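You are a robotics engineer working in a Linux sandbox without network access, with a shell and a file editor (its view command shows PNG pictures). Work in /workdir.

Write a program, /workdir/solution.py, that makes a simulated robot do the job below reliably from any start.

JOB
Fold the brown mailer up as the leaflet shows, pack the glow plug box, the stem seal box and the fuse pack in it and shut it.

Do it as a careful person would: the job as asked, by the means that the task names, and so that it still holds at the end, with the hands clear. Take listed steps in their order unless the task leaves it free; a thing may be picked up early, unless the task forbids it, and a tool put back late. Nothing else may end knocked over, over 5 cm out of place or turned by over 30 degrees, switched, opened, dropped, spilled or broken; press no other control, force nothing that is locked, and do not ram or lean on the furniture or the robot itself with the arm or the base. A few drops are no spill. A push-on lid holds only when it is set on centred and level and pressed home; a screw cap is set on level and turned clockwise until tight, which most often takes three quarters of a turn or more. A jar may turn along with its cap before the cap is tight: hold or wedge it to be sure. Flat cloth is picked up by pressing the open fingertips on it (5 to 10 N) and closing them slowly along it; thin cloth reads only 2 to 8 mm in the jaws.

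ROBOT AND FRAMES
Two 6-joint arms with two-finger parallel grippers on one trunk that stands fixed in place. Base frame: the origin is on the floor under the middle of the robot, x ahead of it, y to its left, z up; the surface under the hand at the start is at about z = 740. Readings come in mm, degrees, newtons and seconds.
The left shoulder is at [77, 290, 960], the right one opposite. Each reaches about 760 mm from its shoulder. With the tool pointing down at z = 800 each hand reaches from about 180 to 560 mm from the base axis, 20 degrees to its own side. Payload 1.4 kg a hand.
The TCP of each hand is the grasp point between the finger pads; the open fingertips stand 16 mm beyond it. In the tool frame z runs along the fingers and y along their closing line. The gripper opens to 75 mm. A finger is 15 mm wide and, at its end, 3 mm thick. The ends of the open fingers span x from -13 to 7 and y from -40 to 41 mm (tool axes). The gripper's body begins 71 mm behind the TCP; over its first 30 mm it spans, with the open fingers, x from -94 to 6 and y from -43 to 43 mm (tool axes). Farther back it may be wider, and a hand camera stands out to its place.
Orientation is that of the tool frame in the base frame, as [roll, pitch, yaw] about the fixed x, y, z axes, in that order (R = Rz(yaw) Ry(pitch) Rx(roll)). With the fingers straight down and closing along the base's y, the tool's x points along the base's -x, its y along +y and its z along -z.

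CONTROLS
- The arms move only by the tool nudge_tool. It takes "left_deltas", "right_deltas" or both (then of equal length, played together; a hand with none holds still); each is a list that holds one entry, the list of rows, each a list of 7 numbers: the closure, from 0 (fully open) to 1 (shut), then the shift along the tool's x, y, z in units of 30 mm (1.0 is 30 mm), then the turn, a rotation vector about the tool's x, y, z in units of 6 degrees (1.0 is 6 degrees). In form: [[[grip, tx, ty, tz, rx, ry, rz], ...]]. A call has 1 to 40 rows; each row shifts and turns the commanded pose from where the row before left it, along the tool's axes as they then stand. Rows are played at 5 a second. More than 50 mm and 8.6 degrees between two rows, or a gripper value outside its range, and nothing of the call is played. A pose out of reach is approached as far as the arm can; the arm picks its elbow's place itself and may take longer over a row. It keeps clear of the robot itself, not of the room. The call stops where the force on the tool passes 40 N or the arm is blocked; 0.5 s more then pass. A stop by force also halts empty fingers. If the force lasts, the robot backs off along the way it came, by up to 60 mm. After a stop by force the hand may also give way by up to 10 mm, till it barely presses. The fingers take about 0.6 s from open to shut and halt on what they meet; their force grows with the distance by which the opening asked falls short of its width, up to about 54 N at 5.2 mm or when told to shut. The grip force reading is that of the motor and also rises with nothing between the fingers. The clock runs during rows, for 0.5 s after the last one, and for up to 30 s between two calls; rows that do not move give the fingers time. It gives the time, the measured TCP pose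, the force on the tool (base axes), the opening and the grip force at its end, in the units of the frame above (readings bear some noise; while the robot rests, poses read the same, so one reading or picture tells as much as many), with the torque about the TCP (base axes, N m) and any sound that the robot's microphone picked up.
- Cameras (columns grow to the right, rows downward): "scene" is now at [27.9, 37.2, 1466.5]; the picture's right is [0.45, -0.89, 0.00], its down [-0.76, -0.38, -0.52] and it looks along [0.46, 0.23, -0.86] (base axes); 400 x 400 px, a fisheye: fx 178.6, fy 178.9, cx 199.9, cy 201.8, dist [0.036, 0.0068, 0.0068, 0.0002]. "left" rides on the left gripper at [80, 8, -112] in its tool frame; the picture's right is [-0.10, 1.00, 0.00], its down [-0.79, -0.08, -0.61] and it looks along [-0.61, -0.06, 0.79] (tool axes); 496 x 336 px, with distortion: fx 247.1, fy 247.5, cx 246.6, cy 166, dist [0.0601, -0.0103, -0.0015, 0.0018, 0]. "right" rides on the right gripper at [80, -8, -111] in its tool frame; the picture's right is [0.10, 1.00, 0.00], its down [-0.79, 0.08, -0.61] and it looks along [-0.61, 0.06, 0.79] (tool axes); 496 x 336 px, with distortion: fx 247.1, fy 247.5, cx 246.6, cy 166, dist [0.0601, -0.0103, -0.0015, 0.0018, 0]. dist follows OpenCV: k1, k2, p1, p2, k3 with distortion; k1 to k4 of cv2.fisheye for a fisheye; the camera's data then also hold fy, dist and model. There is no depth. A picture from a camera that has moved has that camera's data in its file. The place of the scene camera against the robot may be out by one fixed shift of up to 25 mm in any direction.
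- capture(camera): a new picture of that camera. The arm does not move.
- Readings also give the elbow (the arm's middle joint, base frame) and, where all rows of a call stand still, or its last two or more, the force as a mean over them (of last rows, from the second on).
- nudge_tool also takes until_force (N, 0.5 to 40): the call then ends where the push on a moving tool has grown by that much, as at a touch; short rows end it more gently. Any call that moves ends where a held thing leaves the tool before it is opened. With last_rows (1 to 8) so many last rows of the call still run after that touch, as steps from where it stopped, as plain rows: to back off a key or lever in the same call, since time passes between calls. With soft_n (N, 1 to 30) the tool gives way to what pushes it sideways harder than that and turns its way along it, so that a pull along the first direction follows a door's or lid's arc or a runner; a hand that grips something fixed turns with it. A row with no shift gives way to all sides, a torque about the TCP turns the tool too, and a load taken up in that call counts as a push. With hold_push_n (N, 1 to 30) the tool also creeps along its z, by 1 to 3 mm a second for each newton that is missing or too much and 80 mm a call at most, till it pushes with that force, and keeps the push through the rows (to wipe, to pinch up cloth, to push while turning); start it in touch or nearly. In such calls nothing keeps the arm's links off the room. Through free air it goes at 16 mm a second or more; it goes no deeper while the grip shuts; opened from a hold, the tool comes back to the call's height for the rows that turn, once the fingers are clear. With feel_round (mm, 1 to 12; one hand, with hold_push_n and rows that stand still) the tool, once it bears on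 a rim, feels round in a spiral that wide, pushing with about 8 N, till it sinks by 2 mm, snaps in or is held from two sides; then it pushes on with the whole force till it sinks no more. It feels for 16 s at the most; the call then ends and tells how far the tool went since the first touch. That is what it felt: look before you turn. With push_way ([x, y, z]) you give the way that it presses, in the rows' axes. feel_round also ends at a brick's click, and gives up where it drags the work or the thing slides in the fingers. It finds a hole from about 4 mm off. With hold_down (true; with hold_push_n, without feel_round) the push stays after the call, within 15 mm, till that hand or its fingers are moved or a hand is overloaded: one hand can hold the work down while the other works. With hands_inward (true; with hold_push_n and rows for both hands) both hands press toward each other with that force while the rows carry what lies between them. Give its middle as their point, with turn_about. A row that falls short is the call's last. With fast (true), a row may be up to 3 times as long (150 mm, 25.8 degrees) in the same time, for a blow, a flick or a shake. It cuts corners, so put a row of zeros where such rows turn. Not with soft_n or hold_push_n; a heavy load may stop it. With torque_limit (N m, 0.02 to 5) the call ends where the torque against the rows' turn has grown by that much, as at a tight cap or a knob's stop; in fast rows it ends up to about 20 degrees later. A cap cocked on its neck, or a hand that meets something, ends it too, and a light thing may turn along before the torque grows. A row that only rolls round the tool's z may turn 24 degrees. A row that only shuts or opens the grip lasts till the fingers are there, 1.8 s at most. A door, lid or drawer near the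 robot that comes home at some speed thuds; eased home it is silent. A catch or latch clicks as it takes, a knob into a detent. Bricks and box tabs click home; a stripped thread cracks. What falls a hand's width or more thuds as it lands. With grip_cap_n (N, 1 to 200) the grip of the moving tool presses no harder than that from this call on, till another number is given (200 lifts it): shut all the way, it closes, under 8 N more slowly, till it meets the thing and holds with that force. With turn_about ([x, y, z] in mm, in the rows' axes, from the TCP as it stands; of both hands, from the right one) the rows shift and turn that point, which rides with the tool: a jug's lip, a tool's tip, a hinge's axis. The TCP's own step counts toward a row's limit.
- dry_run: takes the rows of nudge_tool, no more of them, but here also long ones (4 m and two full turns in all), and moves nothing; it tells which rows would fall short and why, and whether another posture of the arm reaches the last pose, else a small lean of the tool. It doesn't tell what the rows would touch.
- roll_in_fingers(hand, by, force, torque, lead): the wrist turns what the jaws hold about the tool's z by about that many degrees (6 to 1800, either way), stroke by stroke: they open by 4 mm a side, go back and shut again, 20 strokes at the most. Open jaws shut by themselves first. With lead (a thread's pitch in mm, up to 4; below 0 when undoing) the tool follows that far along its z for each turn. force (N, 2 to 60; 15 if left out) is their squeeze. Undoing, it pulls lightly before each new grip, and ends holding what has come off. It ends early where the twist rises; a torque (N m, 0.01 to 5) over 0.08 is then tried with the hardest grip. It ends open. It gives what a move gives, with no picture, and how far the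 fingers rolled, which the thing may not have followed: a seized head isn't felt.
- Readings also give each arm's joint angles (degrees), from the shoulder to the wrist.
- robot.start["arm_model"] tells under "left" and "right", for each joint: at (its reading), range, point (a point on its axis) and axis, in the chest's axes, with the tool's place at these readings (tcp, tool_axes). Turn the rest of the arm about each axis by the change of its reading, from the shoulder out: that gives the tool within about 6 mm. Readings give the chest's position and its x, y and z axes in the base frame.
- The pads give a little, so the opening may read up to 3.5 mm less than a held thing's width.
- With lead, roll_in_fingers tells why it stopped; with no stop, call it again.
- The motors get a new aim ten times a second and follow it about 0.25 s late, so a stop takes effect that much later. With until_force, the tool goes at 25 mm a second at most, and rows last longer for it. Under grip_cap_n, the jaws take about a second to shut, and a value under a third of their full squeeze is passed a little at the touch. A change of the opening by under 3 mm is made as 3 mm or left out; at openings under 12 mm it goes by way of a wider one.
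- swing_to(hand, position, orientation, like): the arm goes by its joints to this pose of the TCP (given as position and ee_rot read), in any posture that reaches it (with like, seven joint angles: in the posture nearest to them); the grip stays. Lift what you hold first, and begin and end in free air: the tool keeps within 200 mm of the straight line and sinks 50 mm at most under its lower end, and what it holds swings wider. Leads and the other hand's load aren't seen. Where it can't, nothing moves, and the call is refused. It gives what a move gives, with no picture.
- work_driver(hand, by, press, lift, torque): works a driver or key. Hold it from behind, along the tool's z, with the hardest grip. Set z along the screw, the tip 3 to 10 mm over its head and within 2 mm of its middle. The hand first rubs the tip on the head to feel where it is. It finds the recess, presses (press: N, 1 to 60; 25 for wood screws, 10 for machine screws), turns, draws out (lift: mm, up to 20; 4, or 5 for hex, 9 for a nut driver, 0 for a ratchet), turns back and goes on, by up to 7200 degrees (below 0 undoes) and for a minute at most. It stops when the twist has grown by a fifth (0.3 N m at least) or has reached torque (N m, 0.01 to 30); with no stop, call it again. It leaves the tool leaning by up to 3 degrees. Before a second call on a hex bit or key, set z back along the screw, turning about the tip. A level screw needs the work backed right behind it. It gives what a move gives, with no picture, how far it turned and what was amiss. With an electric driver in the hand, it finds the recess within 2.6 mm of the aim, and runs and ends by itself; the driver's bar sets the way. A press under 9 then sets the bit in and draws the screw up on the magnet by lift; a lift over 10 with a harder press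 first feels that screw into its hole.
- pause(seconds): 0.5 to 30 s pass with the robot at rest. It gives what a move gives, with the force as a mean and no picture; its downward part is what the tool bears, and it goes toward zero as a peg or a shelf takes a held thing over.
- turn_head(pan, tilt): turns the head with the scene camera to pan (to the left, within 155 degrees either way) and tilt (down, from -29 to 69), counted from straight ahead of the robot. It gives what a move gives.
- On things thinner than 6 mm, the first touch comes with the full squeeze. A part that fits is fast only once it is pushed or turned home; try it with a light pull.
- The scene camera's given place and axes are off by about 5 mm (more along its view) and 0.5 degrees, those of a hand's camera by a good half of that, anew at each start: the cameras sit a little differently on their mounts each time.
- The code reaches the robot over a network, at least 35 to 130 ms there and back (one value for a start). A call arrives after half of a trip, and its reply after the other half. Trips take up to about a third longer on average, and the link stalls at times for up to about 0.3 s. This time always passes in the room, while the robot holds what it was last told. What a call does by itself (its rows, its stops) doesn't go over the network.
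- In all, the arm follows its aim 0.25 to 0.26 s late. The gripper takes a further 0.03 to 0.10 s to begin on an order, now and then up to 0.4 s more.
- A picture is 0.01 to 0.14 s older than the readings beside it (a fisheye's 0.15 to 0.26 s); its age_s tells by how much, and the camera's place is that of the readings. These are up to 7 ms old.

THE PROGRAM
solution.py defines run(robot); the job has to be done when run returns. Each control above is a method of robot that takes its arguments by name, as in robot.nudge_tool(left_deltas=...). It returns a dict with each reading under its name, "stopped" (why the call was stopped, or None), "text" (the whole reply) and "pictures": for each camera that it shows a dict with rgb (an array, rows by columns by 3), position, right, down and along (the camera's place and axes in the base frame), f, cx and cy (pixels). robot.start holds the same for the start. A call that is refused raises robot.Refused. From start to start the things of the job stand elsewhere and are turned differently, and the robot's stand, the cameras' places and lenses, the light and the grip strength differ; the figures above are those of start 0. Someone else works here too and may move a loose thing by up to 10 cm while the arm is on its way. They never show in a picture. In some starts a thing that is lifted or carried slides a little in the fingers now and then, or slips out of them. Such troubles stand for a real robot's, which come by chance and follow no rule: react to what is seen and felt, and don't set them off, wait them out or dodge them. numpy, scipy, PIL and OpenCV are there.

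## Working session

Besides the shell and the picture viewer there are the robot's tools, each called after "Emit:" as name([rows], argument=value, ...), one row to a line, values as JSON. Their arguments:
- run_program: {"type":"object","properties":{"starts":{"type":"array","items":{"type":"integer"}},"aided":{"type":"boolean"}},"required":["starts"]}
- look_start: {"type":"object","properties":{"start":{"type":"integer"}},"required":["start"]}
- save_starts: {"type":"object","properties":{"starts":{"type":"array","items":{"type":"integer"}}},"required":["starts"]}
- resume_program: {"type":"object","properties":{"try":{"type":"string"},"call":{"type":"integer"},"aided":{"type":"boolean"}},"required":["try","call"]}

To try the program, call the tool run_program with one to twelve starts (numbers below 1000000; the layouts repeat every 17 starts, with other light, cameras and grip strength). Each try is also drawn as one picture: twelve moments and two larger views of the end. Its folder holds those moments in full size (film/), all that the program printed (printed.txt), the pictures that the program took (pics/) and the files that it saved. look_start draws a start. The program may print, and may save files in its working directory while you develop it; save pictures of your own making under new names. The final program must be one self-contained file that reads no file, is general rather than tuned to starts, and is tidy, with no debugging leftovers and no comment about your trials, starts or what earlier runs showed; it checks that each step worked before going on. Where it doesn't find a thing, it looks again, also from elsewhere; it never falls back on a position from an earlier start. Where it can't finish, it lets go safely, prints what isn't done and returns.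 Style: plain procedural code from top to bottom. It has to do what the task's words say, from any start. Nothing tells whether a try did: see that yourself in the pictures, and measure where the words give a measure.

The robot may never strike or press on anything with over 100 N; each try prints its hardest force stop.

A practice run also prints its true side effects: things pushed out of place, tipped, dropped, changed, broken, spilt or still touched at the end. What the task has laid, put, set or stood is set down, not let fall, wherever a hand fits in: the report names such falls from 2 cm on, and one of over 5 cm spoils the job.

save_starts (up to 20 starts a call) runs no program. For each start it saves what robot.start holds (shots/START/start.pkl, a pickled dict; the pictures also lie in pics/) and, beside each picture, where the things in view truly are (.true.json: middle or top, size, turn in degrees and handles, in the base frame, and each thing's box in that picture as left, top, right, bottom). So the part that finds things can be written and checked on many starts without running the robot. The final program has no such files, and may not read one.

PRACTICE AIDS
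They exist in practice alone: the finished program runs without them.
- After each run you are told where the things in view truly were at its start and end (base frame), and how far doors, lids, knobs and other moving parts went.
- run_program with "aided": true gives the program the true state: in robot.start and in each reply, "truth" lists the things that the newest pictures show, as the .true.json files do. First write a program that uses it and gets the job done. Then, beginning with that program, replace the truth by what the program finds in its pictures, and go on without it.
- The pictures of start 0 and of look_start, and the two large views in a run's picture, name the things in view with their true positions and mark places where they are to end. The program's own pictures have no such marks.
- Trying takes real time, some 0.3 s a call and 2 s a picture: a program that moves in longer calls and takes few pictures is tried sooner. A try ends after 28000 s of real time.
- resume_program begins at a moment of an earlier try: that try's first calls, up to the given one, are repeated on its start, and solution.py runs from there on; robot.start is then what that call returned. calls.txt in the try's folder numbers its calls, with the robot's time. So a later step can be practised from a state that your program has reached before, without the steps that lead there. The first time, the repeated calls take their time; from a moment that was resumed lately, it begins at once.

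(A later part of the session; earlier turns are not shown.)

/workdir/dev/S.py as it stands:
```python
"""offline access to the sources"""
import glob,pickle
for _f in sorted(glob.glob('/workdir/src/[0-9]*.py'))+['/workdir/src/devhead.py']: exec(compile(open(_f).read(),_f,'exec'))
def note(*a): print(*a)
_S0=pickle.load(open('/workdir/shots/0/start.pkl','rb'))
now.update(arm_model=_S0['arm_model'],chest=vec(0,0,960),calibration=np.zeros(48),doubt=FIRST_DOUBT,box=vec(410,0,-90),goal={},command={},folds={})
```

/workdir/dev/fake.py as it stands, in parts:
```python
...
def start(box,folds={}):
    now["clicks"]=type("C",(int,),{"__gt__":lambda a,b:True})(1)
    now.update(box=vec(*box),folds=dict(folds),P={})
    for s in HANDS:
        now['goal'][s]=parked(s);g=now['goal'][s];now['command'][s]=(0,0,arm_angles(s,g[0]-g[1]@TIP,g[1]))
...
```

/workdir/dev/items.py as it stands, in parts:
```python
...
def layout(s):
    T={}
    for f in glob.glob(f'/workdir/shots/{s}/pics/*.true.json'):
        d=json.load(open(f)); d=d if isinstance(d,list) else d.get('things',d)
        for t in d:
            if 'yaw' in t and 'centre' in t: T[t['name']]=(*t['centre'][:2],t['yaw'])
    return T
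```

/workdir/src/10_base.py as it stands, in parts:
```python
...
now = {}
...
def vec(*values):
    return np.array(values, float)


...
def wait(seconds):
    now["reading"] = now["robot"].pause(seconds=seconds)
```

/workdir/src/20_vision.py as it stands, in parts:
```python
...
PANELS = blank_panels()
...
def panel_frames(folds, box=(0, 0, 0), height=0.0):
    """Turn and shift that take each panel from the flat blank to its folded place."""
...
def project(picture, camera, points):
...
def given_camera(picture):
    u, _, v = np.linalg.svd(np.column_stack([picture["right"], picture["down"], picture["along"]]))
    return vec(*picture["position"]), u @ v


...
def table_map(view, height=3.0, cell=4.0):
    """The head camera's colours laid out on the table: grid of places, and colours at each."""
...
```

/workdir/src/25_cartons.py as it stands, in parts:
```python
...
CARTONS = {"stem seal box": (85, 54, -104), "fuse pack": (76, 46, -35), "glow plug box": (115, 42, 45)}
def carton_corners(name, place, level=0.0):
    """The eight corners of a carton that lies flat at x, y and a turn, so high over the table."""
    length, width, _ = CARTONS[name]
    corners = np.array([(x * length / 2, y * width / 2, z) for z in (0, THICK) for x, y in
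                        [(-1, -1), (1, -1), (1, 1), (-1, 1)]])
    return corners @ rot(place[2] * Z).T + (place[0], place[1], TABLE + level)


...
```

Emit:
run_program(starts=[17,34,51], aided=true)

```text
start 17: the program ran to its end; ended at 147 s after 75 calls; force stops 0; side effects: none; picture: runs/058_start17/film.png
truly, at the start (base frame, mm): brown mailer middle [425.0, 25.0, 741.0], turned -102.0 degrees; glow plug box middle [462.0, 378.0, 748.0], turned -87.0 degrees; brown mailer inside top [428.0, 24.0, 743.0], turned -102.0 degrees; stem seal box middle [365.0, -343.0, 748.0], turned 170.0 degrees; fuse pack middle [514.0, -360.0, 748.0], turned 35.0 degrees; brown mailer front wall middle [329.0, 45.0, 741.0], turned to 0.0 degrees (shut 90.0, open 0.0); brown mailer right inner wall middle [380.0, -190.0, 741.0], turned to 0.0 degrees (shut 90.0, open 0.0); brown mailer right wall top middle [388.0, -151.0, 741.0], turned to 0.0 degrees (shut 90.0, open 0.0); brown mailer right outer wall middle [396.0, -112.0, 741.0], turned to 0.0 degrees (shut 90.0, open 0.0); brown mailer left front ear middle [356.0, 170.0, 741.0], turned to -0.0 degrees (shut 90.0, open 0.0); brown mailer right front ear middle [304.0, -80.0, 741.0], turned to -0.0 degrees (shut 90.0, open 0.0); brown mailer left outer wall middle [453.0, 162.0, 741.0], turned to 0.0 degrees (shut 90.0, open 0.0); brown mailer right back ear middle [493.0, -120.0, 741.0], turned to 0.0 degrees (shut 90.0, open 0.0); brown mailer left wall top middle [461.0, 201.0, 741.0], turned to 0.0 degrees (shut 90.0, open 0.0); brown mailer back wall middle [521.0, 5.0, 741.0], turned to -0.0 degrees (shut 90.0, open 0.0); brown mailer left inner wall middle [469.0, 239.0, 741.0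], turned to 0.0 degrees (shut 90.0, open 0.0)
truly, at the end (base frame, mm): brown mailer middle [365.0, 12.0, 742.0], turned -102.0 degrees; glow plug box middle [462.0, 378.0, 748.0], turned -87.0 degrees; brown mailer inside top [369.0, 11.0, 743.0], turned -102.0 degrees; stem seal box middle [365.0, -343.0, 748.0], turned 170.0 degrees; fuse pack middle [514.0, -360.0, 748.0], turned 35.0 degrees; brown mailer right inner wall middle [321.0, -202.0, 742.0], turned to -0.0 degrees (shut 90.0, open 0.0); brown mailer left inner wall middle [409.0, 227.0, 742.0], turned to -0.0 degrees (shut 90.0, open 0.0); brown mailer left front ear middle [296.0, 157.0, 742.0], turned to 0.0 degrees (shut 90.0, open 0.0); brown mailer left wall top middle [401.0, 188.0, 742.0], turned to 0.0 degrees (shut 90.0, open 0.0); brown mailer left outer wall middle [393.0, 149.0, 742.0], turned to 0.0 degrees (shut 90.0, open 0.0); brown mailer right outer wall middle [337.0, -125.0, 742.0], turned to -0.0 degrees (shut 90.0, open 0.0)
truly, parts that move: brown mailer front wall turns from 90 (shut) to 0 (open) degrees: 0 at the start, 0 to 0 on the way, -0 at the end; brown mailer right inner wall turns from 90 (shut) to 0 (open) degrees: 0 at the start, 0 to 0 on the way, -0 at the end; brown mailer right wall top turns from 90 (shut) to 0 (open) degrees: 0 at the start, 0 to 0.1 on the way, 0 at the end; brown mailer right outer wall turns from 90 (shut) to 0 (open) degrees: 0 at the start, 0 to 0 on the way, -0 at the end; brown mailer left front ear turns from 90 (shut) to 0 (open) degrees: -0 at the start, -0 to -0 on the way, 0 at the end; brown mailer right front ear turns from 90 (shut) to 0 (open) degrees: -0 at the start, -0 to -0 on the way, -0 at the end; brown mailer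 left outer wall turns from 90 (shut) to 0 (open) degrees: 0 at the start, 0 to 0 on the way, 0 at the end; brown mailer right back ear turns from 90 (shut) to 0 (open) degrees: 0 at the start, 0 to 4.7 on the way, 4.7 at the end

start 34: the program ran to its end; ended at 647 s after 327 calls; force stops 0; side effects: none; picture: runs/058_start34/film.png
truly, at the start (base frame, mm): brown mailer middle [425.0, 25.0, 741.0], turned -102.0 degrees; glow plug box middle [462.0, 378.0, 748.0], turned -87.0 degrees; brown mailer inside top [428.0, 24.0, 743.0], turned -102.0 degrees; stem seal box middle [365.0, -343.0, 748.0], turned 170.0 degrees; fuse pack middle [514.0, -360.0, 748.0], turned 35.0 degrees; brown mailer right wall top middle [388.0, -151.0, 741.0], turned to 0.0 degrees (shut 90.0, open 0.0); brown mailer right inner wall middle [380.0, -190.0, 741.0], turned to 0.0 degrees (shut 90.0, open 0.0); brown mailer front wall middle [329.0, 45.0, 741.0], turned to 0.0 degrees (shut 90.0, open 0.0); brown mailer right outer wall middle [396.0, -112.0, 741.0], turned to 0.0 degrees (shut 90.0, open 0.0); brown mailer left front ear middle [356.0, 170.0, 741.0], turned to -0.0 degrees (shut 90.0, open 0.0); brown mailer right front ear middle [304.0, -80.0, 741.0], turned to -0.0 degrees (shut 90.0, open 0.0); brown mailer right back ear middle [493.0, -120.0, 741.0], turned to 0.0 degrees (shut 90.0, open 0.0); brown mailer left outer wall middle [453.0, 162.0, 741.0], turned to 0.0 degrees (shut 90.0, open 0.0); brown mailer left wall top middle [461.0, 201.0, 741.0], turned to 0.0 degrees (shut 90.0, open 0.0); brown mailer left inner wall middle [469.0, 239.0, 741.0], turned to 0.0 degrees (shut 90.0, open 0.0); brown mailer back wall middle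 [521.0, 5.0, 741.0], turned to -0.0 degrees (shut 90.0, open 0.0)
truly, at the end (base frame, mm): brown mailer middle [393.0, 12.0, 784.0], turned -35.0 degrees; glow plug box middle [465.0, 387.0, 748.0], turned -87.0 degrees; stem seal box middle [365.0, -343.0, 748.0], turned 170.0 degrees; fuse pack middle [514.0, -360.0, 748.0], turned 35.0 degrees; brown mailer left lid wing middle [396.0, 226.0, 742.0], turned to 0.3 degrees (shut 90.0, open 0.0); brown mailer left inner wall middle [213.0, 138.0, 786.0], turned to 0.4 degrees (shut 90.0, open 0.0); brown mailer left wall top middle [245.0, 115.0, 785.0], turned to 0.5 degrees (shut 90.0, open 0.0); brown mailer left back ear middle [356.0, 135.0, 770.0], turned to 88.2 degrees (shut 90.0, open 0.0); brown mailer left outer wall middle [278.0, 92.0, 785.0], turned to 0.3 degrees (shut 90.0, open 0.0); brown mailer left front ear middle [306.0, 63.0, 853.0], turned to 89.1 degrees (shut 90.0, open 0.0)
truly, parts that move: brown mailer right wall top turns from 90 (shut) to 0 (open) degrees: 0 at the start, -0.1 to 7.9 on the way, -0.1 at the end; brown mailer right inner wall turns from 90 (shut) to 0 (open) degrees: 0 at the start, 0 to 7.3 on the way, 0.7 at the end; brown mailer front wall turns from 90 (shut) to 0 (open) degrees: 0 at the start, 0 to 127.2 on the way, 62.4 at the end; brown mailer right outer wall turns from 90 (shut) to 0 (open) degrees: 0 at the start, 0 to 53.1 on the way, 33.5 at the end; brown mailer left front ear turns from 90 (shut) to 0 (open) degrees: -0 at the start, -0 to 164.8 on the way, 89.1 at the end; brown mailer right front ear turns from 90 (shut) to 0 (open) degrees: -0 at the start, -4.8 to 172 on the way, 93.2 at the end; brown mailer right back ear turns from 90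 (shut) to 0 (open) degrees: 0 at the start, 0 to 167.4 on the way, 87.7 at the end; brown mailer left outer wall turns from 90 (shut) to 0 (open) degrees: 0 at the start, -0.8 to 3.8 on the way, 0.3 at the end

start 51: the program crashed; ended at 312 s after 136 calls; force stops 0; side effects: parts mailer front is still touched; picture: runs/058_start51/film.png
truly, at the start (base frame, mm): brown mailer middle [425.0, 25.0, 741.0], turned -102.0 degrees; glow plug box middle [462.0, 378.0, 748.0], turned -87.0 degrees; brown mailer inside top [428.0, 24.0, 743.0], turned -102.0 degrees; stem seal box middle [365.0, -343.0, 748.0], turned 170.0 degrees; fuse pack middle [514.0, -360.0, 748.0], turned 35.0 degrees; brown mailer front wall middle [329.0, 45.0, 741.0], turned to 0.0 degrees (shut 90.0, open 0.0); brown mailer right inner wall middle [380.0, -190.0, 741.0], turned to 0.0 degrees (shut 90.0, open 0.0); brown mailer right wall top middle [388.0, -151.0, 741.0], turned to 0.0 degrees (shut 90.0, open 0.0); brown mailer right outer wall middle [396.0, -112.0, 741.0], turned to 0.0 degrees (shut 90.0, open 0.0); brown mailer left front ear middle [356.0, 170.0, 741.0], turned to -0.0 degrees (shut 90.0, open 0.0); brown mailer right front ear middle [304.0, -80.0, 741.0], turned to -0.0 degrees (shut 90.0, open 0.0); brown mailer left outer wall middle [453.0, 162.0, 741.0], turned to 0.0 degrees (shut 90.0, open 0.0); brown mailer right back ear middle [493.0, -120.0, 741.0], turned to 0.0 degrees (shut 90.0, open 0.0); brown mailer left wall top middle [461.0, 201.0, 741.0], turned to 0.0 degrees (shut 90.0, open 0.0); brown mailer back wall middle [521.0, 5.0, 741.0], turned to -0.0 degrees (shut 90.0, open 0.0); brown mailer left inner wall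 middle [469.0, 239.0, 741.0], turned to 0.0 degrees (shut 90.0, open 0.0)
truly, at the end (base frame, mm): brown mailer middle [441.0, 47.0, 741.0], turned -69.0 degrees; glow plug box middle [462.0, 378.0, 748.0], turned -87.0 degrees; brown mailer inside top [445.0, 48.0, 743.0], turned -69.0 degrees; stem seal box middle [365.0, -343.0, 748.0], turned 170.0 degrees; fuse pack middle [514.0, -360.0, 748.0], turned 35.0 degrees; brown mailer left front ear middle [351.0, 120.0, 786.0], turned to 89.1 degrees (shut 90.0, open 0.0); brown mailer front wall middle [365.0, 18.0, 772.0], turned to 56.9 degrees (shut 90.0, open 0.0); brown mailer left outer wall middle [391.0, 177.0, 742.0], turned to 0.0 degrees (shut 90.0, open 0.0); brown mailer left wall top middle [377.0, 215.0, 742.0], turned to 0.0 degrees (shut 90.0, open 0.0); brown mailer left back ear middle [465.0, 164.0, 786.0], turned to 88.0 degrees (shut 90.0, open 0.0); brown mailer left inner wall middle [363.0, 251.0, 742.0], turned to -0.0 degrees (shut 90.0, open 0.0); brown mailer back wall middle [521.0, 77.0, 769.0], turned to 48.0 degrees (shut 90.0, open 0.0); brown mailer right front ear middle [415.0, -100.0, 773.0], turned to 9.2 degrees (shut 90.0, open 0.0); brown mailer right inner wall middle [519.0, -158.0, 742.0], turned to 0.0 degrees (shut 90.0, open 0.0); brown mailer right outer wall middle [491.0, -84.0, 742.0], turned to 0.0 degrees (shut 90.0, open 0.0); brown mailer left lid wing middle [539.0, 212.0, 840.0], turned to 0.0 degrees (shut 90.0, open 0.0)
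truly, parts that move: brown mailer front wall turns from 90 (shut) to 0 (open) degrees: 0 at the start, 0 to 127.2 on the way, 56.9 at the end; brown mailer right inner wall turns from 90 (shut) to 0 (open) degrees: 0 at the start, 0 to 1.1 on the way, 0 at the end; brown mailer right wall top turns from 90 (shut) to 0 (open) degrees: 0 at the start, -0.1 to 1 on the way, -0 at the end; brown mailer right outer wall turns from 90 (shut) to 0 (open) degrees: 0 at the start, 0 to 1 on the way, 0 at the end; brown mailer left front ear turns from 90 (shut) to 0 (open) degrees: -0 at the start, -0 to 166.6 on the way, 89.1 at the end; brown mailer right front ear turns from 90 (shut) to 0 (open) degrees: -0 at the start, -4.7 to 45.9 on the way, 9.2 at the end; brown mailer left outer wall turns from 90 (shut) to 0 (open) degrees: 0 at the start, -0.8 to 0.2 on the way, 0 at the end; brown mailer right back ear turns from 90 (shut) to 0 (open) degrees: 0 at the start, 0 to 46 on the way, 15.8 at the end
Traceback (most recent call last):
  File "solution.py", line 1328, in run
    fold_sides()
    ~~~~~~~~~~^^
  File "solution.py", line 1111, in fold_sides
    fold_ears(1)
    ~~~~~~~~~^^^
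  File "solution.py", line 1105, in fold_ears
    fold_ear(side, "back")
    ~~~~~~~~^^^^^^^^^^^^^^
  File "solution.py", line 984, in fold_ear
    travel({side: beside(start, (side * 110, 0, 70))})
    ~~~~~~^^^^^^^^^^^^^^^^^^^^^^^^^^^^^^^^^^^^^^^^^^^^
  File "solution.py", line 261, in travel
    return move(paths, step=45, rest=1)
  File "solution.py", line 246, in move
    assert not DEV.get("strict", 1)  #dev
           ^^^^^^^^^^^^^^^^^^^^^^^^
AssertionError
```

```bash
cd /workdir; ls -d runs/* | tail -3; for d in $(ls -d runs/* | tail -3); do echo "## $d"; grep -E "MARK|FAILED|calibrated|stopped|short" $d/log.txt | cut -c1-220; tail -3 $d/printed.txt | cut -c1-200; done
```

```text
runs/058_start17
runs/058_start34
runs/058_start51
## runs/058_start17
calibrated 5831 8063 2 [-0.   0.6  0.5  0.1 -1.6 -0.5  0.9 -0.1] [ 421.1   24.2 -102.1]
=== MARK placed t 78.6 box(364,4,-102)
=== MARK handed t 127.8 box(365,12,-102) Rbe=5
=== MARK back t 146.8 box(365,12,-102)
!!! FAILED back B 0
## runs/058_start34
calibrated 5762 7965 2 [-0.1  0.6  0.4  0.3 -1.7 -1.1 -0.1  0.5] [ 421.4   26.  -102. ]
=== MARK placed t 74.4 box(365,2,-102)
=== MARK handed t 123.0 box(376,8,-92 z4 t2) B=71 F=2 Lbe=1 Lfe=1 Rbe=23
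=== MARK back t 140.4 box(404,-3,-84) Lfe=1 Li=1 Lt=1 Ri=1 Rt=1
=== MARK front t 210.9 box(389,-2,-90) Lfe=1
=== MARK ears t 369.3 box(397,-7,-89) Ri=1 Ro=36 Rt=1
=== MARK first side t 515.2 box(356,91,-51 z38 t37) Lbe=89 Lfe=90 Lo=1 Lt=1 lid=-1
=== MARK sides t 647.1 box(393,12,-35 z43 t44) Lbe=88 Lfe=89
!!! FAILED sides Li 0
## runs/058_start51
calibrated 5743 7827 2 [-0.5  0.4  1.  -0.2  1.   1.1  0.9  0. ] [ 419.6   25.8 -102. ]
=== MARK placed t 76.0 box(367,3,-102)
=== MARK handed t 124.8 box(376,9,-92 z4 t3) B=72 F=2 Lbe=1 Rbe=23
=== MARK back t 142.4 box(407,-3,-84) Lfe=1 Li=1 Lt=1 Ri=1 Rt=1
=== MARK front t 203.3 box(390,0,-91) Lfe=1
312 fold_ear r[353.  59. 131.] e[109. -45.  56.] F[3. 6. 1.] o0   right hand out of reach, approached as far as the arm can: row 12 (row 12: joint 4 at its end (1 is at the shoulder); short by 32.0 mm and 4.0 degrees
    assert not DEV.get("strict", 1)  #dev
           ^^^^^^^^^^^^^^^^^^^^^^^^
AssertionError
```

```bash
cd /workdir && for d in runs/058*; do stat -c '%n %w %y' $d/log.txt $d/view000.pkl| cut -c1-120; done; cat > dev/lg.sh <<'E'
#!/bin/bash
# lg.sh RUN_startS from to : log lines between two robot times
awk -v a=$2 -v b=$3 '{if ($1 ~ /^[0-9]+$/) t=$1; if (t>=a && t<=b) print}' /workdir/runs/$1/log.txt | sed -E -e 's/\.0\b//g; s/\. / /g; s/\.\]/]/g; s/  */ /g; s/\[ /[/g; s/ \]/]/g; s/-0\b/0/g; s/np.float64//g' | cut -c1-260
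E
chmod +x dev/lg.sh; dev/lg.sh 058_start17 78 105; echo; dev/lg.sh 058_start34 78 98;  echo; dev/lg.sh 058_start51 78 100
```

```text
runs/058_start17/log.txt 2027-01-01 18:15:39.506446577 +0000 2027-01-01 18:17:50.116492726 +0000
runs/058_start17/view000.pkl 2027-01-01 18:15:40.308831453 +0000 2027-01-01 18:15:40.315156435 +0000
runs/058_start34/log.txt 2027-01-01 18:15:38.899945853 +0000 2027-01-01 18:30:25.769272911 +0000
runs/058_start34/view000.pkl 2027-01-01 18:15:39.684831427 +0000 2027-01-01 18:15:39.690237478 +0000
runs/058_start51/log.txt 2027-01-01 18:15:38.960831396 +0000 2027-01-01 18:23:08.860850372 +0000
runs/058_start51/view000.pkl 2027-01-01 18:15:39.780831431 +0000 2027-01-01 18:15:39.787066757 +0000
83 peel_ear r[151 95 49] e[2 -2 2] F[-2 4 -1] o29 l[-12 99 45] e[-2 2 0] F[2 6 0] o0 
85 peel_ear r[151 98 12] e[1 1 4] F[0 1 -2] o29 l[-11 96 10] e[-1 -1 2] F[1 1 -1] o0 
86 peel_ear r[154 98 0] e[5 1 -2] F[0 1 -4] o29 l[-13 97 0] e[-3 0 -3] F[3 5 -13] o0 
88 peel_ear r[135 98 2] e[-7 1 2] F[-8 2 -4] o30 
92 peel_ear r[86 105 45] e[-30 8 3] F[0 -1 2] o29 box(364,5,-102) Rbe=5
94 peel_ear r[149 98 52] e[-2 1 0] F[2 -3 2] o29 
96 pinch_lift r[160 109 17] e[3 -3 2] F[-1 4 -2] o23 
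100 pinch_lift r[122 110 20] e[1 -2 -2] F[0 2 -1] o0 box(365,12,-102)
pinch 0

79 peel_ear r[152 95 50] e[3 -2 2] F[-3 3 0] o31 l[-10 101 45] e[0 4 0] F[2 5 0] o0 
80 peel_ear r[151 96 10] e[2 -1 3] F[0 1 -2] o31 l[-12 95 10] e[-2 -2 2] F[0 2 -3] o0 
82 peel_ear r[153 97 0] e[4 0 -2] F[-1 2 -5] o30 l[-12 94 0] e[-2 -3 -3] F[2 0 -14] o0 
84 peel_ear r[135 100 2] e[-7 3 2] F[-10 4 -3] o31 
87 peel_ear r[116 100 43] e[0 3 0] F[-9 -4 -6] o31 box(365,3,-102) Rbe=46
89 peel_ear r[152 98 51] e[0 1 -2] F[1 -4 1] o31 Rbe=19
92 pinch_lift r[160 110 16] e[2 -2 0] F[-1 5 -1] o24 
95 pinch_lift r[121 111 24] e[0 -1 1] F[-1 4 -1] o2 Rbe=45
pinch 2.1

80 peel_ear r[151 97 49] e[2 0 2] F[-2 3 -1] o30 l[-11 104 46] e[-1 7 1] F[1 4 -1] o0 
82 peel_ear r[150 97 10] e[1 0 2] F[0 -1 0] o30 l[-12 98 10] e[-2 1 2] F[0 1 -1] o0 
83 peel_ear r[153 98 1] e[4 1 -1] F[0 -2 -7] o30 l[-13 97 -1] e[-3 0 -4] F[2 0 -14] o0 
85 peel_ear r[136 99 3] e[-6 2 2] F[-8 -3 -5] o31 
89 peel_ear r[117 99 43] e[0 2 0] F[-11 -1 -7] o31 box(367,4,-102) Rbe=46
91 peel_ear r[150 97 51] e[-2 0 -2] F[2 -4 2] o30 Rbe=20
93 pinch_lift r[159 110 18] e[1 -2 2] F[0 5 -1] o24 
97 pinch_lift r[120 112 25] e[-1 0 2] F[1 -3 0] o2 Rbe=45
pinch 2.1
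```

```bash
cd /workdir && dev/lg.sh 058_start51 198 315
```

```text
212 hold_front r[71 -80 51] e[1 -3 -1] F[-2 2 0] o40 
213 hold_front r[71 -77 52] e[1 0 0] F[0 1 -1] o2 box(386,2,-89) B=54 F=73
hold 2.5
215 hold_front r[69 -54 56] e[-1 7 2] F[-1 2 0] o2 box(397,4,-90) F=87
222 fold_ear l[-137 -89 33] e[1 -3 2] F[0 0 -2] o0 box(395,3,-90) F=88
227 fold_ear l[-102 -23 33] e[-2 -6 -1] F[3 4 -3] o0 box(398,-1,-92) Lfe=103
231 fold_ear l[-58 -43 32] e[-2 9 0] F[2 0 1] o0 box(391,2,-89) Lfe=167
234 fold_ear l[-127 -23 32] e[0 3 -1] F[-1 -3 1] o0 box(391,2,-90) Lfe=89
measured [386.3 1.7 -89.7] {'back': 55} 171 of 298
246 fold_ear l[-135 105 10] e[-1 1 1] F[0 4 -2] o0 F=89
251 fold_ear l[-100 40 50] e[-1 -1 -2] F[1 -4 2] o0 box(388,4,-90 z2 t1) B=58 Lbe=97 Ro=1
255 fold_ear l[-55 73 32] e[0 -1 1] F[2 3 -3] o0 box(390,3,-90) B=43 Lbe=167 Ro=0
258 fold_ear l[-127 56 48] e[0 7 1] F[0 3 -1] o0 B=44 Lbe=88
264 release_fr r[69 -64 55] e[-1 0 1] F[1 1 0] o40 box(391,3,-90 z1 t1) F=72
266 release_fr r[92 -61 96] e[-1 4 -2] F[1 0 2] o40 box(391,2,-90) F=68
280 hold_front l[-69 -65 55] e[1 -1 1] F[0 1 -3] o40 box(411,-12,-93) B=45 F=45
282 hold_front l[-68 -62 55] e[2 2 1] F[1 -1 -2] o0 F=52
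hold 0
283 hold_front l[-68 -57 55] e[2 4 1] F[1 4 -1] o0 
290 fold_ear r[138 -90 31] e[-1 -4 1] F[0 2 -1] o0 box(413,-10,-93) B=46 F=53
295 fold_ear r[100 -20 33] e[1 -3 0] F[-1 3 -2] o0 box(441,32,-72) B=48 F=58 Rfe=9
299 fold_ear r[55 -53 31] e[0 -1 -1] F[1 -3 2] o0 box(439,47,-71) F=57
303 fold_ear r[127 -23 30] e[-1 3 -2] F[1 -3 2] o0 box(441,47,-69)
measured [397.6 24.4 -82.8] {'back': 50} 31 of 326
312 fold_ear r[353 59 131] e[109 -45 56] F[3 6 1] o0 right hand out of reach, approached as far as the arm can: row 12 (row 12: joint 4 at its end (1 is at the shoulder); short by 32 mm and 4 degrees
```

```bash
cd /workdir && dev/lg.sh 058_start51 125 146; dev/lg.sh 058_start51 180 204; echo; dev/lg.sh 058_start34 124 141;dev/lg.sh 058_start34 188 225;
```

```text
129 swing_wall l[-121 21 38] e[3 -4 1] F[0 0 -4] o2 box(391,-5,-87 z6 t2) B=132 F=1 Lfe=1 Li=1 Lo=-1 Lt=1 Rbe=6
133 swing_wall l[-125 70 51] e[-1 2 -1] F[-1 4 0] o2 box(409,-1,-85 z5 t2) B=80 F=2 Lbe=0 Rbe=16
135 let_go l[-124 70 51] e[-1 2 -1] F[-1 4 -2] o36 box(407,-3,-84) B=65 F=1 Lbe=1 Lo=0
136 let_go l[-183 70 59] e[1 1 -3] F[-1 1 2] o36 B=60
measured [402.6 -2.1 -84] {'back': 62, 'back ear+': 31} 249 of 359
=== MARK back t 142.4 box(407,-3,-84) Lfe=1 Li=1 Lt=1 Ri=1 Rt=1
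146 drag_strok l[-216 -2 16] e[-1 -2 3] F[0 0 0] o0 r[216 -3 14] e[1 -3 1] F[0 0 -2] o0 
190 swing_wall r[127 -25 46] e[-2 6 4] F[1 2 -3] o2 box(399,3,-92 z1 t1) B=55 F=127 Rfe=-4
194 swing_wall r[128 -70 53] e[-1 -2 1] F[-1 -1 0] o2 box(387,2,-92 z2 t1) F=82 Rfe=5 Ro=1
196 let_go r[129 -69 52] e[-1 -1 1] F[0 0 3] o36 box(388,3,-92) F=67 Ro=0
197 let_go r[188 -66 63] e[-2 3 2] F[2 2 -2] o36 box(390,0,-91) Rfe=6
measured [384.6 0.7 -90.7] {'front': 73, 'back': 57} 237 of 364
=== MARK front t 203.3 box(390,0,-91) Lfe=1

127 swing_wall l[-122 21 38] e[2 -4 1] F[1 1 -3] o2 box(388,-5,-88 z6 t2) B=132 F=1 Li=1 Lo=-1 Lt=1 Rbe=6
131 swing_wall l[-126 70 51] e[-2 1 -1] F[-1 5 -1] o2 box(407,-2,-86 z5 t2) B=80 F=2 Rbe=16
133 let_go l[-126 69 51] e[-2 0 -1] F[-1 -1 0] o36 box(404,-3,-85) B=65 F=1 Lo=0
134 let_go l[-184 71 60] e[0 2 -1] F[0 1 1] o36 box(404,-3,-84) B=60
measured [401.7 -2.2 -84.4] {'back': 61, 'back ear+': 30} 243 of 349
=== MARK back t 140.4 box(404,-3,-84) Lfe=1 Li=1 Lt=1 Ri=1 Rt=1
198 swing_wall r[129 -25 46] e[0 5 4] F[0 1 -3] o2 box(399,-1,-91 z2 t1) B=55 F=127 Rfe=-5
202 swing_wall r[131 -71 52] e[1 -2 1] F[-1 -1 0] o2 box(386,-2,-91) F=82 Rfe=4
203 let_go r[131 -69 52] e[1 0 1] F[-2 0 0] o36 box(388,-1,-91) F=67 Rfe=5
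205 let_go r[192 -64 64] e[2 5 2] F[1 1 -3] o36 box(389,-2,-90) Rfe=7
measured [386.7 -2.1 -90.5] {'front': 74, 'back': 57} 230 of 371
=== MARK front t 210.9 box(389,-2,-90) Lfe=1
219 hold_front r[73 -77 52] e[3 -1 0] F[-2 1 0] o40 
221 hold_front r[72 -75 53] e[2 1 1] F[0 0 -1] o2 box(390,-2,-90) B=53 F=74
hold 2.5
223 hold_front r[72 -54 56] e[2 8 2] F[-1 3 -1] o2 box(399,-2,-91 z2 t1) B=54 F=87
```

```bash
cd /workdir && dev/lg.sh 058_start34 226 440
```

```text
230 fold_ear l[-138 -91 32] e[0 -5 2] F[0 2 -2] o0 box(398,-2,-91 z2 t1)
235 fold_ear l[-104 -21 33] e[-4 -4 0] F[3 2 -1] o0 box(398,-6,-92 z1 t1) F=88 Lfe=93
238 fold_ear l[-60 -43 31] e[-5 9 0] F[4 -5 -1] o0 box(390,-6,-90) F=89 Lfe=165
242 fold_ear l[-129 -26 31] e[-1 0 -1] F[-1 -3 2] o0 box(390,-5,-90 z1 t1) Lfe=90
measured [388.2 -4.4 -90.6] {'back': 54} 165 of 326
253 fold_ear l[-137 101 9] e[-3 -3 1] F[-1 1 -1] o0 box(391,-4,-90 z1 t1)
258 fold_ear l[-102 38 50] e[-3 -5 -2] F[0 -2 2] o0 box(389,-4,-90) B=58 Lbe=93
262 fold_ear l[-56 71 31] e[-1 -4 0] F[2 2 -3] o0 box(390,-4,-90) B=45 Lbe=168
266 fold_ear l[-129 54 48] e[-1 4 1] F[-1 3 -2] o0 Lbe=89
272 release_fr r[71 -63 55] e[4 0 1] F[1 0 -1] o40 box(391,-4,-90 z2 t1) F=72
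273 release_fr r[93 -60 96] e[2 3 -2] F[1 0 3] o40 box(391,-4,-90) F=68
288 hold_front l[-72 -69 54] e[-2 -5 0] F[2 3 -1] o40 box(408,-12,-91) B=46 F=53
290 hold_front l[-67 -48 62] e[3 16 8] F[3 0 -13] o2 box(417,-12,-90) B=47 F=81 Lbe=88 Lfe=89
hold 2.3
291 hold_front l[-68 -45 62] e[2 17 8] F[3 2 -16] o2 F=84
298 fold_ear r[141 -90 32] e[2 -3 2] F[-1 2 -1] o0 
302 fold_ear r[105 -20 33] e[6 -3 0] F[-4 3 -1] o0 Rfe=113
306 fold_ear r[62 -32 34] e[7 20 2] F[-4 -7 -2] o0 box(413,-14,-93) F=82 Rfe=172
310 fold_ear r[131 -24 32] e[3 3 -1] F[1 -1 1] o0 box(413,-14,-92) F=84 Rfe=94
measured [411.1 -13.4 -92.3] {'back': 45} 161 of 324
321 fold_ear r[140 100 0] e[6 -4 -2] F[-3 -5 0] o0 box(414,-14,-92)
326 fold_ear r[103 48 51] e[3 -3 -4] F[0 -3 2] o0 box(415,-14,-91) B=48 Rbe=88
330 fold_ear r[57 79 30] e[2 0 2] F[-3 4 -3] o0 B=41 Rbe=167
334 fold_ear r[130 64 49] e[2 7 1] F[0 3 -2] o0 Rbe=88
343 scoop_side r[278 -8 16] e[3 0 0] F[0 0 -1] o0 l[-79 -83 67] e[-3 3 -2] F[-1 -3 1] o2 box(397,-11,-91 z7 t3) B=42 F=87 Lo=3
344 scoop_side r[228 -9 13] e[3 -1 -3] F[-4 -1 4] o0 box(395,-3,-90 z4 t2) F=88 Lo=2 Ri=2 Ro=3 Rt=2
346 scoop_side r[224 -4 38] e[3 4 -2] F[-2 -2 2] o0 l[-77 -86 62] e[-1 1 8] F[10 3 -23] o2 box(397,-6,-89) F=89 Lo=0 Ri=7 Ro=12 Rt=8
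353 raise_side r[209 -6 67] e[2 2 -2] F[1 3 -1] o0 box(397,-7,-89) Ri=1 Ro=36 Rt=1
354 raise_side r[261 -4 68] e[4 4 -2] F[2 2 -1] o0 
360 release_fr l[-76 -90 56] e[0 -3 2] F[1 0 -1] o40 F=69
362 release_fr l[-100 -87 97] e[-1 0 -1] F[-1 1 1] o40 B=43 F=68
measured [394.3 -6.8 -89.6] {'back': 41, 'front': 88, 'outer+': 38} 238 of 376
=== MARK ears t 369.3 box(397,-7,-89) Ri=1 Ro=36 Rt=1
378 hold_front r[55 -67 55] e[5 -3 1] F[-2 3 -3] o40 box(415,0,-88) B=44 F=47
379 hold_front r[53 -64 56] e[3 -1 2] F[-3 2 -1] o0 F=52
hold 0
380 hold_front r[52 -59 55] e[2 3 1] F[-2 3 -1] o0 
387 clamp_ears l[-77 58 80] e[-2 -1 3] F[0 -1 -2] o75 box(416,0,-88 z3 t2) Lbe=91
388 clamp_ears l[-75 63 70] e[0 4 1] F[0 -3 -12] o75 box(416,0,-88 z8 t7) B=41 Lbe=94 Lo=2
393 clamp_ears l[-88 -19 43] e[-13 -13 -31] F[1 -2 3] o75 box(347,-21,-66 z30 t29) B=37 F=56 Lbe=85 Lo=1 lid=-1 Ro=35
394 clamp_ears l[-88 0 50] e[-13 -2 -27] F[-1 3 0] o75 box(350,-20,-69 z30 t29)
395 clamp_ears l[-88 -3 45] e[-13 -5 -29] F[1 -3 2] o75 
397 release_fr r[53 -59 55] e[3 3 1] F[2 0 -1] o40 box(340,-19,-74 z27 t25) B=38 F=55 Lo=0 Ro=34
398 release_fr r[62 -59 101] e[0 3 -2] F[0 0 2] o40 box(343,-19,-74 z32 t31)
410 fold_sides r[227 -12 26] e[2 -4 -2] F[-2 -1 3] o0 box(341,-24,-75 z43 t44) B=44
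416 roll_side r[91 -9 92] e[3 -1 0] F[-2 1 -1] o55 box(339,53,-75 z50 t54) B=54 Lfe=127 lid=0 Ro=53
420 roll_side r[83 -5 41] e[-7 3 4] F[-1 1 -2] o31 box(350,71,-65 z49 t52) B=52 Lbe=103 Lfe=135 Lo=1 Ro=43 Rt=2
422 seat_tabs r[90 -5 14] e[5 3 2] F[-3 -1 -4] o38 box(354,93,-51 z35 t34) B=42 Lbe=129 Lfe=90 Lo=2 Ro=35 Rt=0
424 seat_tabs r[101 -9 11] e[3 -1 -1] F[2 -2 1] o15 box(355,93,-51 z37 t36) B=43 Lbe=128 Lo=1 lid=-1
426 seat_tabs r[103 -9 11] e[3 -1 -1] F[3 -2 2] o0 
427 seat_tabs r[103 -9 11] e[3 -1 -1] F[2 -3 1] o22 
430 seat_tabs r[101 16 19] e[2 -2 1] F[0 1 -2] o15 box(355,92,-51 z37 t36)
```

```bash
cd /workdir
cat dev/maps.py; cat dev/items.py | head -30; cat dev/chk.py | head -40; ls shots | tr '\n' ' '
```

```text
from S import *
tiles=[]
for s in range(17):
    st=pickle.load(open(f'/workdir/shots/{s}/start.pkl','rb'));pic=st['pictures']['scene']
    xs=np.arange(1000,50,-5.);ys=np.arange(850,-850,-5.)
    P=np.stack(np.meshgrid(xs,ys,[740.],indexing='ij'),-1)[:,:,0]
    u=project(pic,given_camera(pic),P).astype(np.float32)
    im=cv2.remap(np.ascontiguousarray(pic['rgb'][...,::-1]),u[...,0],u[...,1],cv2.INTER_CUBIC)
    for x in(200,400,600,800):
        for y in range(-800,801,200): cv2.circle(im,(int((850-y)/5),int((1000-x)/5)),1,(255,0,255),-1)
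    cv2.putText(im,str(s),(3,18),0,.7,(0,255,255),2);tiles.append(im)
tiles+=[tiles[0]*0]*3
cv2.imwrite('/workdir/tmp/m.png',np.vstack([np.hstack(tiles[i:i+4]) for i in range(0,20,4)]))
import json,glob
def layout(s):
    T={}
    for f in glob.glob(f'/workdir/shots/{s}/pics/*.true.json'):
        d=json.load(open(f)); d=d if isinstance(d,list) else d.get('things',d)
        for t in d:
            if 'yaw' in t and 'centre' in t: T[t['name']]=(*t['centre'][:2],t['yaw'])
    return T
from S import *
now['box']=WORKPLACE.copy()
LIM=np.array([[-148,173],[-88,118],[2,175],[-88,88],[2,178],[-118,118.]])
def cloud(o,side=1):
    P=[];lab=[]
    for z in np.r_[16:-60:-4,-60]:
        xs=np.interp(-z,[-16,0,20,45,60],[-7,-16,-35,-62,-94]);t=np.interp(-z,[-16,0,30,60],[2.5,5,12,24])
        for s in(-1,1):
            for x in np.linspace(xs,6,max(3,int((6-xs)/6))):
                for y in (0,t): P.append((x,s*(o/2+y),z));lab.append((0 if z>-15 else 1)+(0 if s<0 else 10))
    for x in np.linspace(-94,6,11):
        for y in np.linspace(-43,43,9):
            for z in(-60,-75,-90): P.append((x,y,z));lab.append(2)
    for z in np.linspace(-90,-260,14):
        for a in range(0,360,30): P.append((-43.6+33*cos(a),33*sin(a),z));lab.append(3)
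    for d in np.ndindex(3,3,3): P.append(vec(88,-8*side,-118)+rot(-38*Y)@((vec(*d)-1)*[21,21,12]));lab.append(4)
    for x in range(0,80,10): P.append((x,-8*side,-128));lab.append(4)
    return np.array(P)-TIP,np.array(lab)
SD={}
for n,(_,_,_,ol) in PANELS.items():
    m=np.zeros((1000,1000),np.uint8);cv2.fillPoly(m,[np.int32(np.round(np.array(ol)+500))],1);SD[n]=cv2.distanceTransform(1-m,cv2.DIST_L2,5)
LABEL={0:'tip-',10:'tip+',1:'fin-',11:'fin+',2:'body',3:'wrist',4:'cam'}
def check(side,tip,tool,o,folds=None,skip=()):
    p,T,_,_=pose(tip,tool,o);q=arm_angles(side,p-T@TIP,T);c=arm_chain(side,q)
    mg=np.minimum(q-LIM[:,0],LIM[:,1]-q);m=mg.min() if np.linalg.norm(c[0]-p+T@TIP)<2 else -99
    P,lab=cloud(o,side);P=P@tool.T+tip;far=(lab%10>0)
    out=dict(m=round(m),j=int(mg.argmin()),z=round(P[far,2].min()),zt=round(P[~far,2].min()),x=round((P@box_frame()[1].T)[:,0].min()+now['box'][0]),P=P)
    if folds is not None:
        hits=[]
        for n,(R,t) in panel_frames(folds).items():
            Q=(P-t)@R;d=np.hypot(sample(SD[n],Q[:,:2]+500),np.maximum(np.abs(Q[:,2]-1.5)-1.5,0))
            if n in skip: d=np.where(far,d,99)
            i=d.argmin();hits.append((round(float(d[i])),n if isinstance(n,str) else n[0]+'-+'[n[1]>0],LABEL[lab[i]]))
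        out['hits']=sorted(hits)[:2]
    return out
def show(tag,*a,**k):
    o=check(*a,**k);print(tag,{k:v for k,v in o.items() if k!='P'});return o
def gap(a,b): return round(cKDTree(a['P']).query(b['P'])[0].min())
def grip_(side,wall,th,phi,skew,slant,radius=30,y=112):
    way=1 if wall=='back' else -1
0 1 10 11 12 13 14 15 16 2 3 4 5 6 7 8 9 
```

```bash
cd /workdir/dev && python3 maps.py && python3 -c "
import cv2;im=cv2.imread('/workdir/tmp/m.png');print(im.shape)"; python3 - <<'E'
from items import layout
for s in range(17):
    T=layout(s);print(s,{k.replace('brown mailer','M')[:6]:tuple(round(x) for x in v) for k,v in T.items() if 'inside' not in k})
E
```

```text
(950, 1360, 3)
0 {'M': (425, 25, -102), 'glow p': (462, 378, -87), 'stem s': (365, -343, 170), 'fuse p': (514, -360, 35)}
1 {'M': (351, 146, -94), 'glow p': (550, 467, 105), 'stem s': (529, -115, 175), 'fuse p': (372, -223, -124)}
2 {'M': (395, 63, -83), 'glow p': (376, 465, 153), 'stem s': (296, -296, -100), 'fuse p': (577, -160, 160)}
3 {'M': (396, 10, 49), 'glow p': (449, 433, -152), 'stem s': (400, -398, -130), 'fuse p': (609, -204, -109)}
4 {'M': (512, -132, 34), 'glow p': (556, 367, -16), 'stem s': (446, -417, 22), 'fuse p': (646, -327, -59)}
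5 {'M': (423, -171, -32), 'glow p': (373, 376, 1), 'stem s': (334, -398, 159), 'fuse p': (448, -514, 59)}
6 {'M': (364, -122, -83), 'glow p': (528, 219, 97), 'stem s': (613, -378, 62), 'fuse p': (425, -463, 177)}
7 {'M': (347, 171, -99), 'glow p': (288, 499, -134), 'stem s': (424, -156, 95), 'fuse p': (237, -204, -105)}
8 {'M': (378, 36, -103), 'glow p': (445, 345, -122), 'stem s': (462, -306, 48), 'fuse p': (590, -376, -101)}
9 {'M': (471, -20, 29), 'glow p': (562, 383, 3), 'stem s': (360, -342, -126), 'fuse p': (682, -259, 10)}
10 {'M': (370, -74, 48), 'stem s': (257, -389, 24), 'fuse p': (392, -339, -46)}
11 {'M': (442, -40, -110), 'glow p': (430, 303, 161), 'stem s': (295, -435, 1), 'fuse p': (420, -378, 25)}
12 {'M': (419, 242, -123), 'glow p': (305, 460, -52), 'stem s': (427, -347, 145), 'fuse p': (437, -41, 5)}
13 {'M': (358, -139, -117), 'glow p': (262, 333, 137), 'stem s': (291, -458, -82), 'fuse p': (513, -485, -118)}
14 {'M': (352, 90, -130), 'glow p': (408, 364, -72), 'stem s': (298, -200, 104), 'fuse p': (433, -377, 91)}
15 {'M': (337, 103, -85), 'glow p': (438, 470, -118), 'stem s': (356, -239, -144), 'fuse p': (495, -126, -36)}
16 {'M': (353, 68, -115), 'glow p': (404, 443, -127), 'stem s': (391, -429, -172), 'fuse p': (419, -292, 106)}
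```

View /workdir/tmp/m.png

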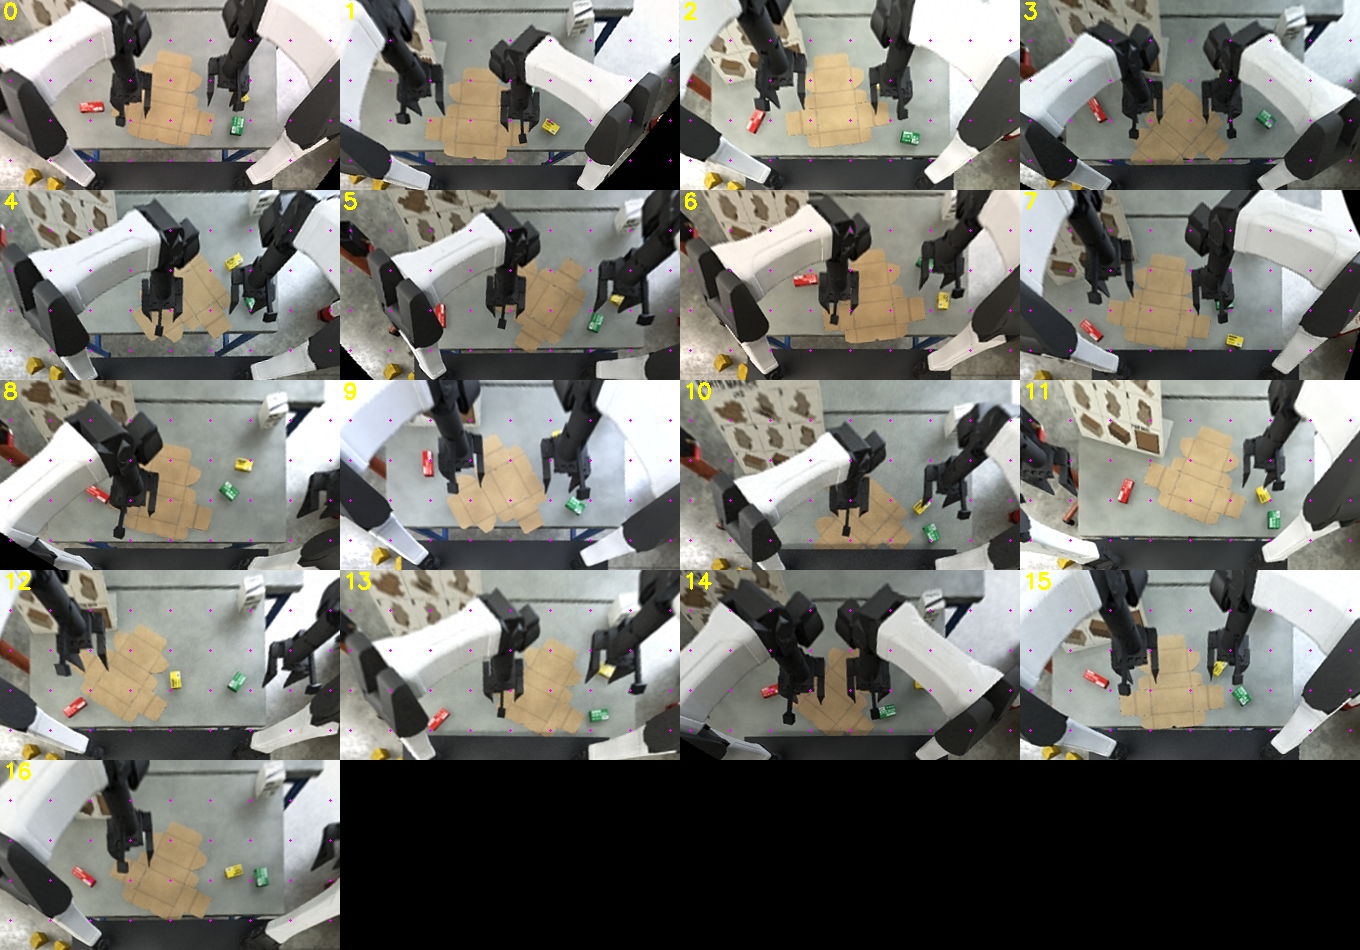

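```bash
cd /workdir/dev && cat S.py | head -20; cat > tfree.py <<'E'
from S import *
from items import layout
import glob
def bare(view,box,cartons):
    places,(warm,purple,light)=table_map(view,0)
    known=np.zeros(warm.shape,np.uint8)
    def cells(p): return np.int32(np.round((p[:,1::-1]+(700,0))/4))
    for n,(R,t) in panel_frames({},box).items():
        cv2.fillPoly(known,[cells(np.c_[PANELS[n][3],np.zeros(len(PANELS[n][3]))]@R.T+t)],1)
    for n,p in cartons.items(): cv2.fillPoly(known,[cells(carton_corners(n,p)[:4])],1)
    known=cv2.dilate(known,np.ones((11,11)))
    ring=(cv2.dilate(known,np.ones((15,15)))>known)&(places[...,0]>300)
    tint=np.hypot(warm-np.median(warm[ring]),purple-np.median(purple[ring]))
    sh=cv2.GaussianBlur(np.log(light),(0,0),1)
    slope=np.hypot(*np.gradient(sh))
    rough=((slope>0.035)|(tint>0.06))&(known==0)
    clear=cv2.morphologyEx(np.uint8(~rough),cv2.MORPH_OPEN,cv2.getStructuringElement(cv2.MORPH_ELLIPSE,(21,21)))
    lab=cv2.connectedComponents(clear)[1]
    c=cells(np.array([box]))[0]
    return lab==lab[c[1],c[0]],rough
tiles=[]
V=[(s,dict(side=0,picture=(p:=pickle.load(open(f'/workdir/shots/{s}/start.pkl','rb'))['pictures']['scene']),camera=given_camera(p))) for s in (1,2,3,4,6,8,9,10,11,12,13,14,15)]
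V+=[(0,pickle.load(open(f,'rb'))) for f in sorted(glob.glob('/workdir/runs/058*/view000.pkl'))]
for s,v in V:
    T=layout(s);now['calibration']=np.zeros(48)
    free,rough=bare(v,vec(*T['brown mailer']),{n:vec(*T[n]) for n in CARTONS if n in T})
    places,_=table_map(v,0);u=project(v['picture'],v['camera'],places).astype(np.float32)
    im=cv2.remap(np.ascontiguousarray(v['picture']['rgb'][...,::-1]),u[...,0],u[...,1],cv2.INTER_CUBIC)
    cv2.drawContours(im,cv2.findContours(np.uint8(free),cv2.RETR_LIST,cv2.CHAIN_APPROX_NONE)[0],-1,(255,0,255),1)
    im=np.ascontiguousarray(im[::-1,::-1][:-25]);cv2.putText(im,str(s),(3,18),0,.7,(0,255,255),2);tiles.append(im)
cv2.imwrite('/workdir/tmp/m.png',np.vstack([np.hstack(tiles[i:i+4]) for i in range(0,16,4)]))
E
python3 tfree.py
```

```text
"""offline access to the sources"""
import glob,pickle
for _f in sorted(glob.glob('/workdir/src/[0-9]*.py'))+['/workdir/src/devhead.py']: exec(compile(open(_f).read(),_f,'exec'))
def note(*a): print(*a)
_S0=pickle.load(open('/workdir/shots/0/start.pkl','rb'))
now.update(arm_model=_S0['arm_model'],chest=vec(0,0,960),calibration=np.zeros(48),doubt=FIRST_DOUBT,box=vec(410,0,-90),goal={},command={},folds={})/workdir/dev/tfree.py:14: RuntimeWarning: divide by zero encountered in log
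  sh=cv2.GaussianBlur(np.log(light),(0,0),1)
numpy/lib/_function_base_impl.py:1305: RuntimeWarning: invalid value encountered in subtract
  out[tuple(slice1)] = (f[tuple(slice4)] - f[tuple(slice2)]) / (2. * ax_dx)
numpy/lib/_function_base_impl.py:1327: RuntimeWarning: invalid value encountered in subtract
  out[tuple(slice1)] = (f[tuple(slice2)] - f[tuple(slice3)]) / dx_0
```

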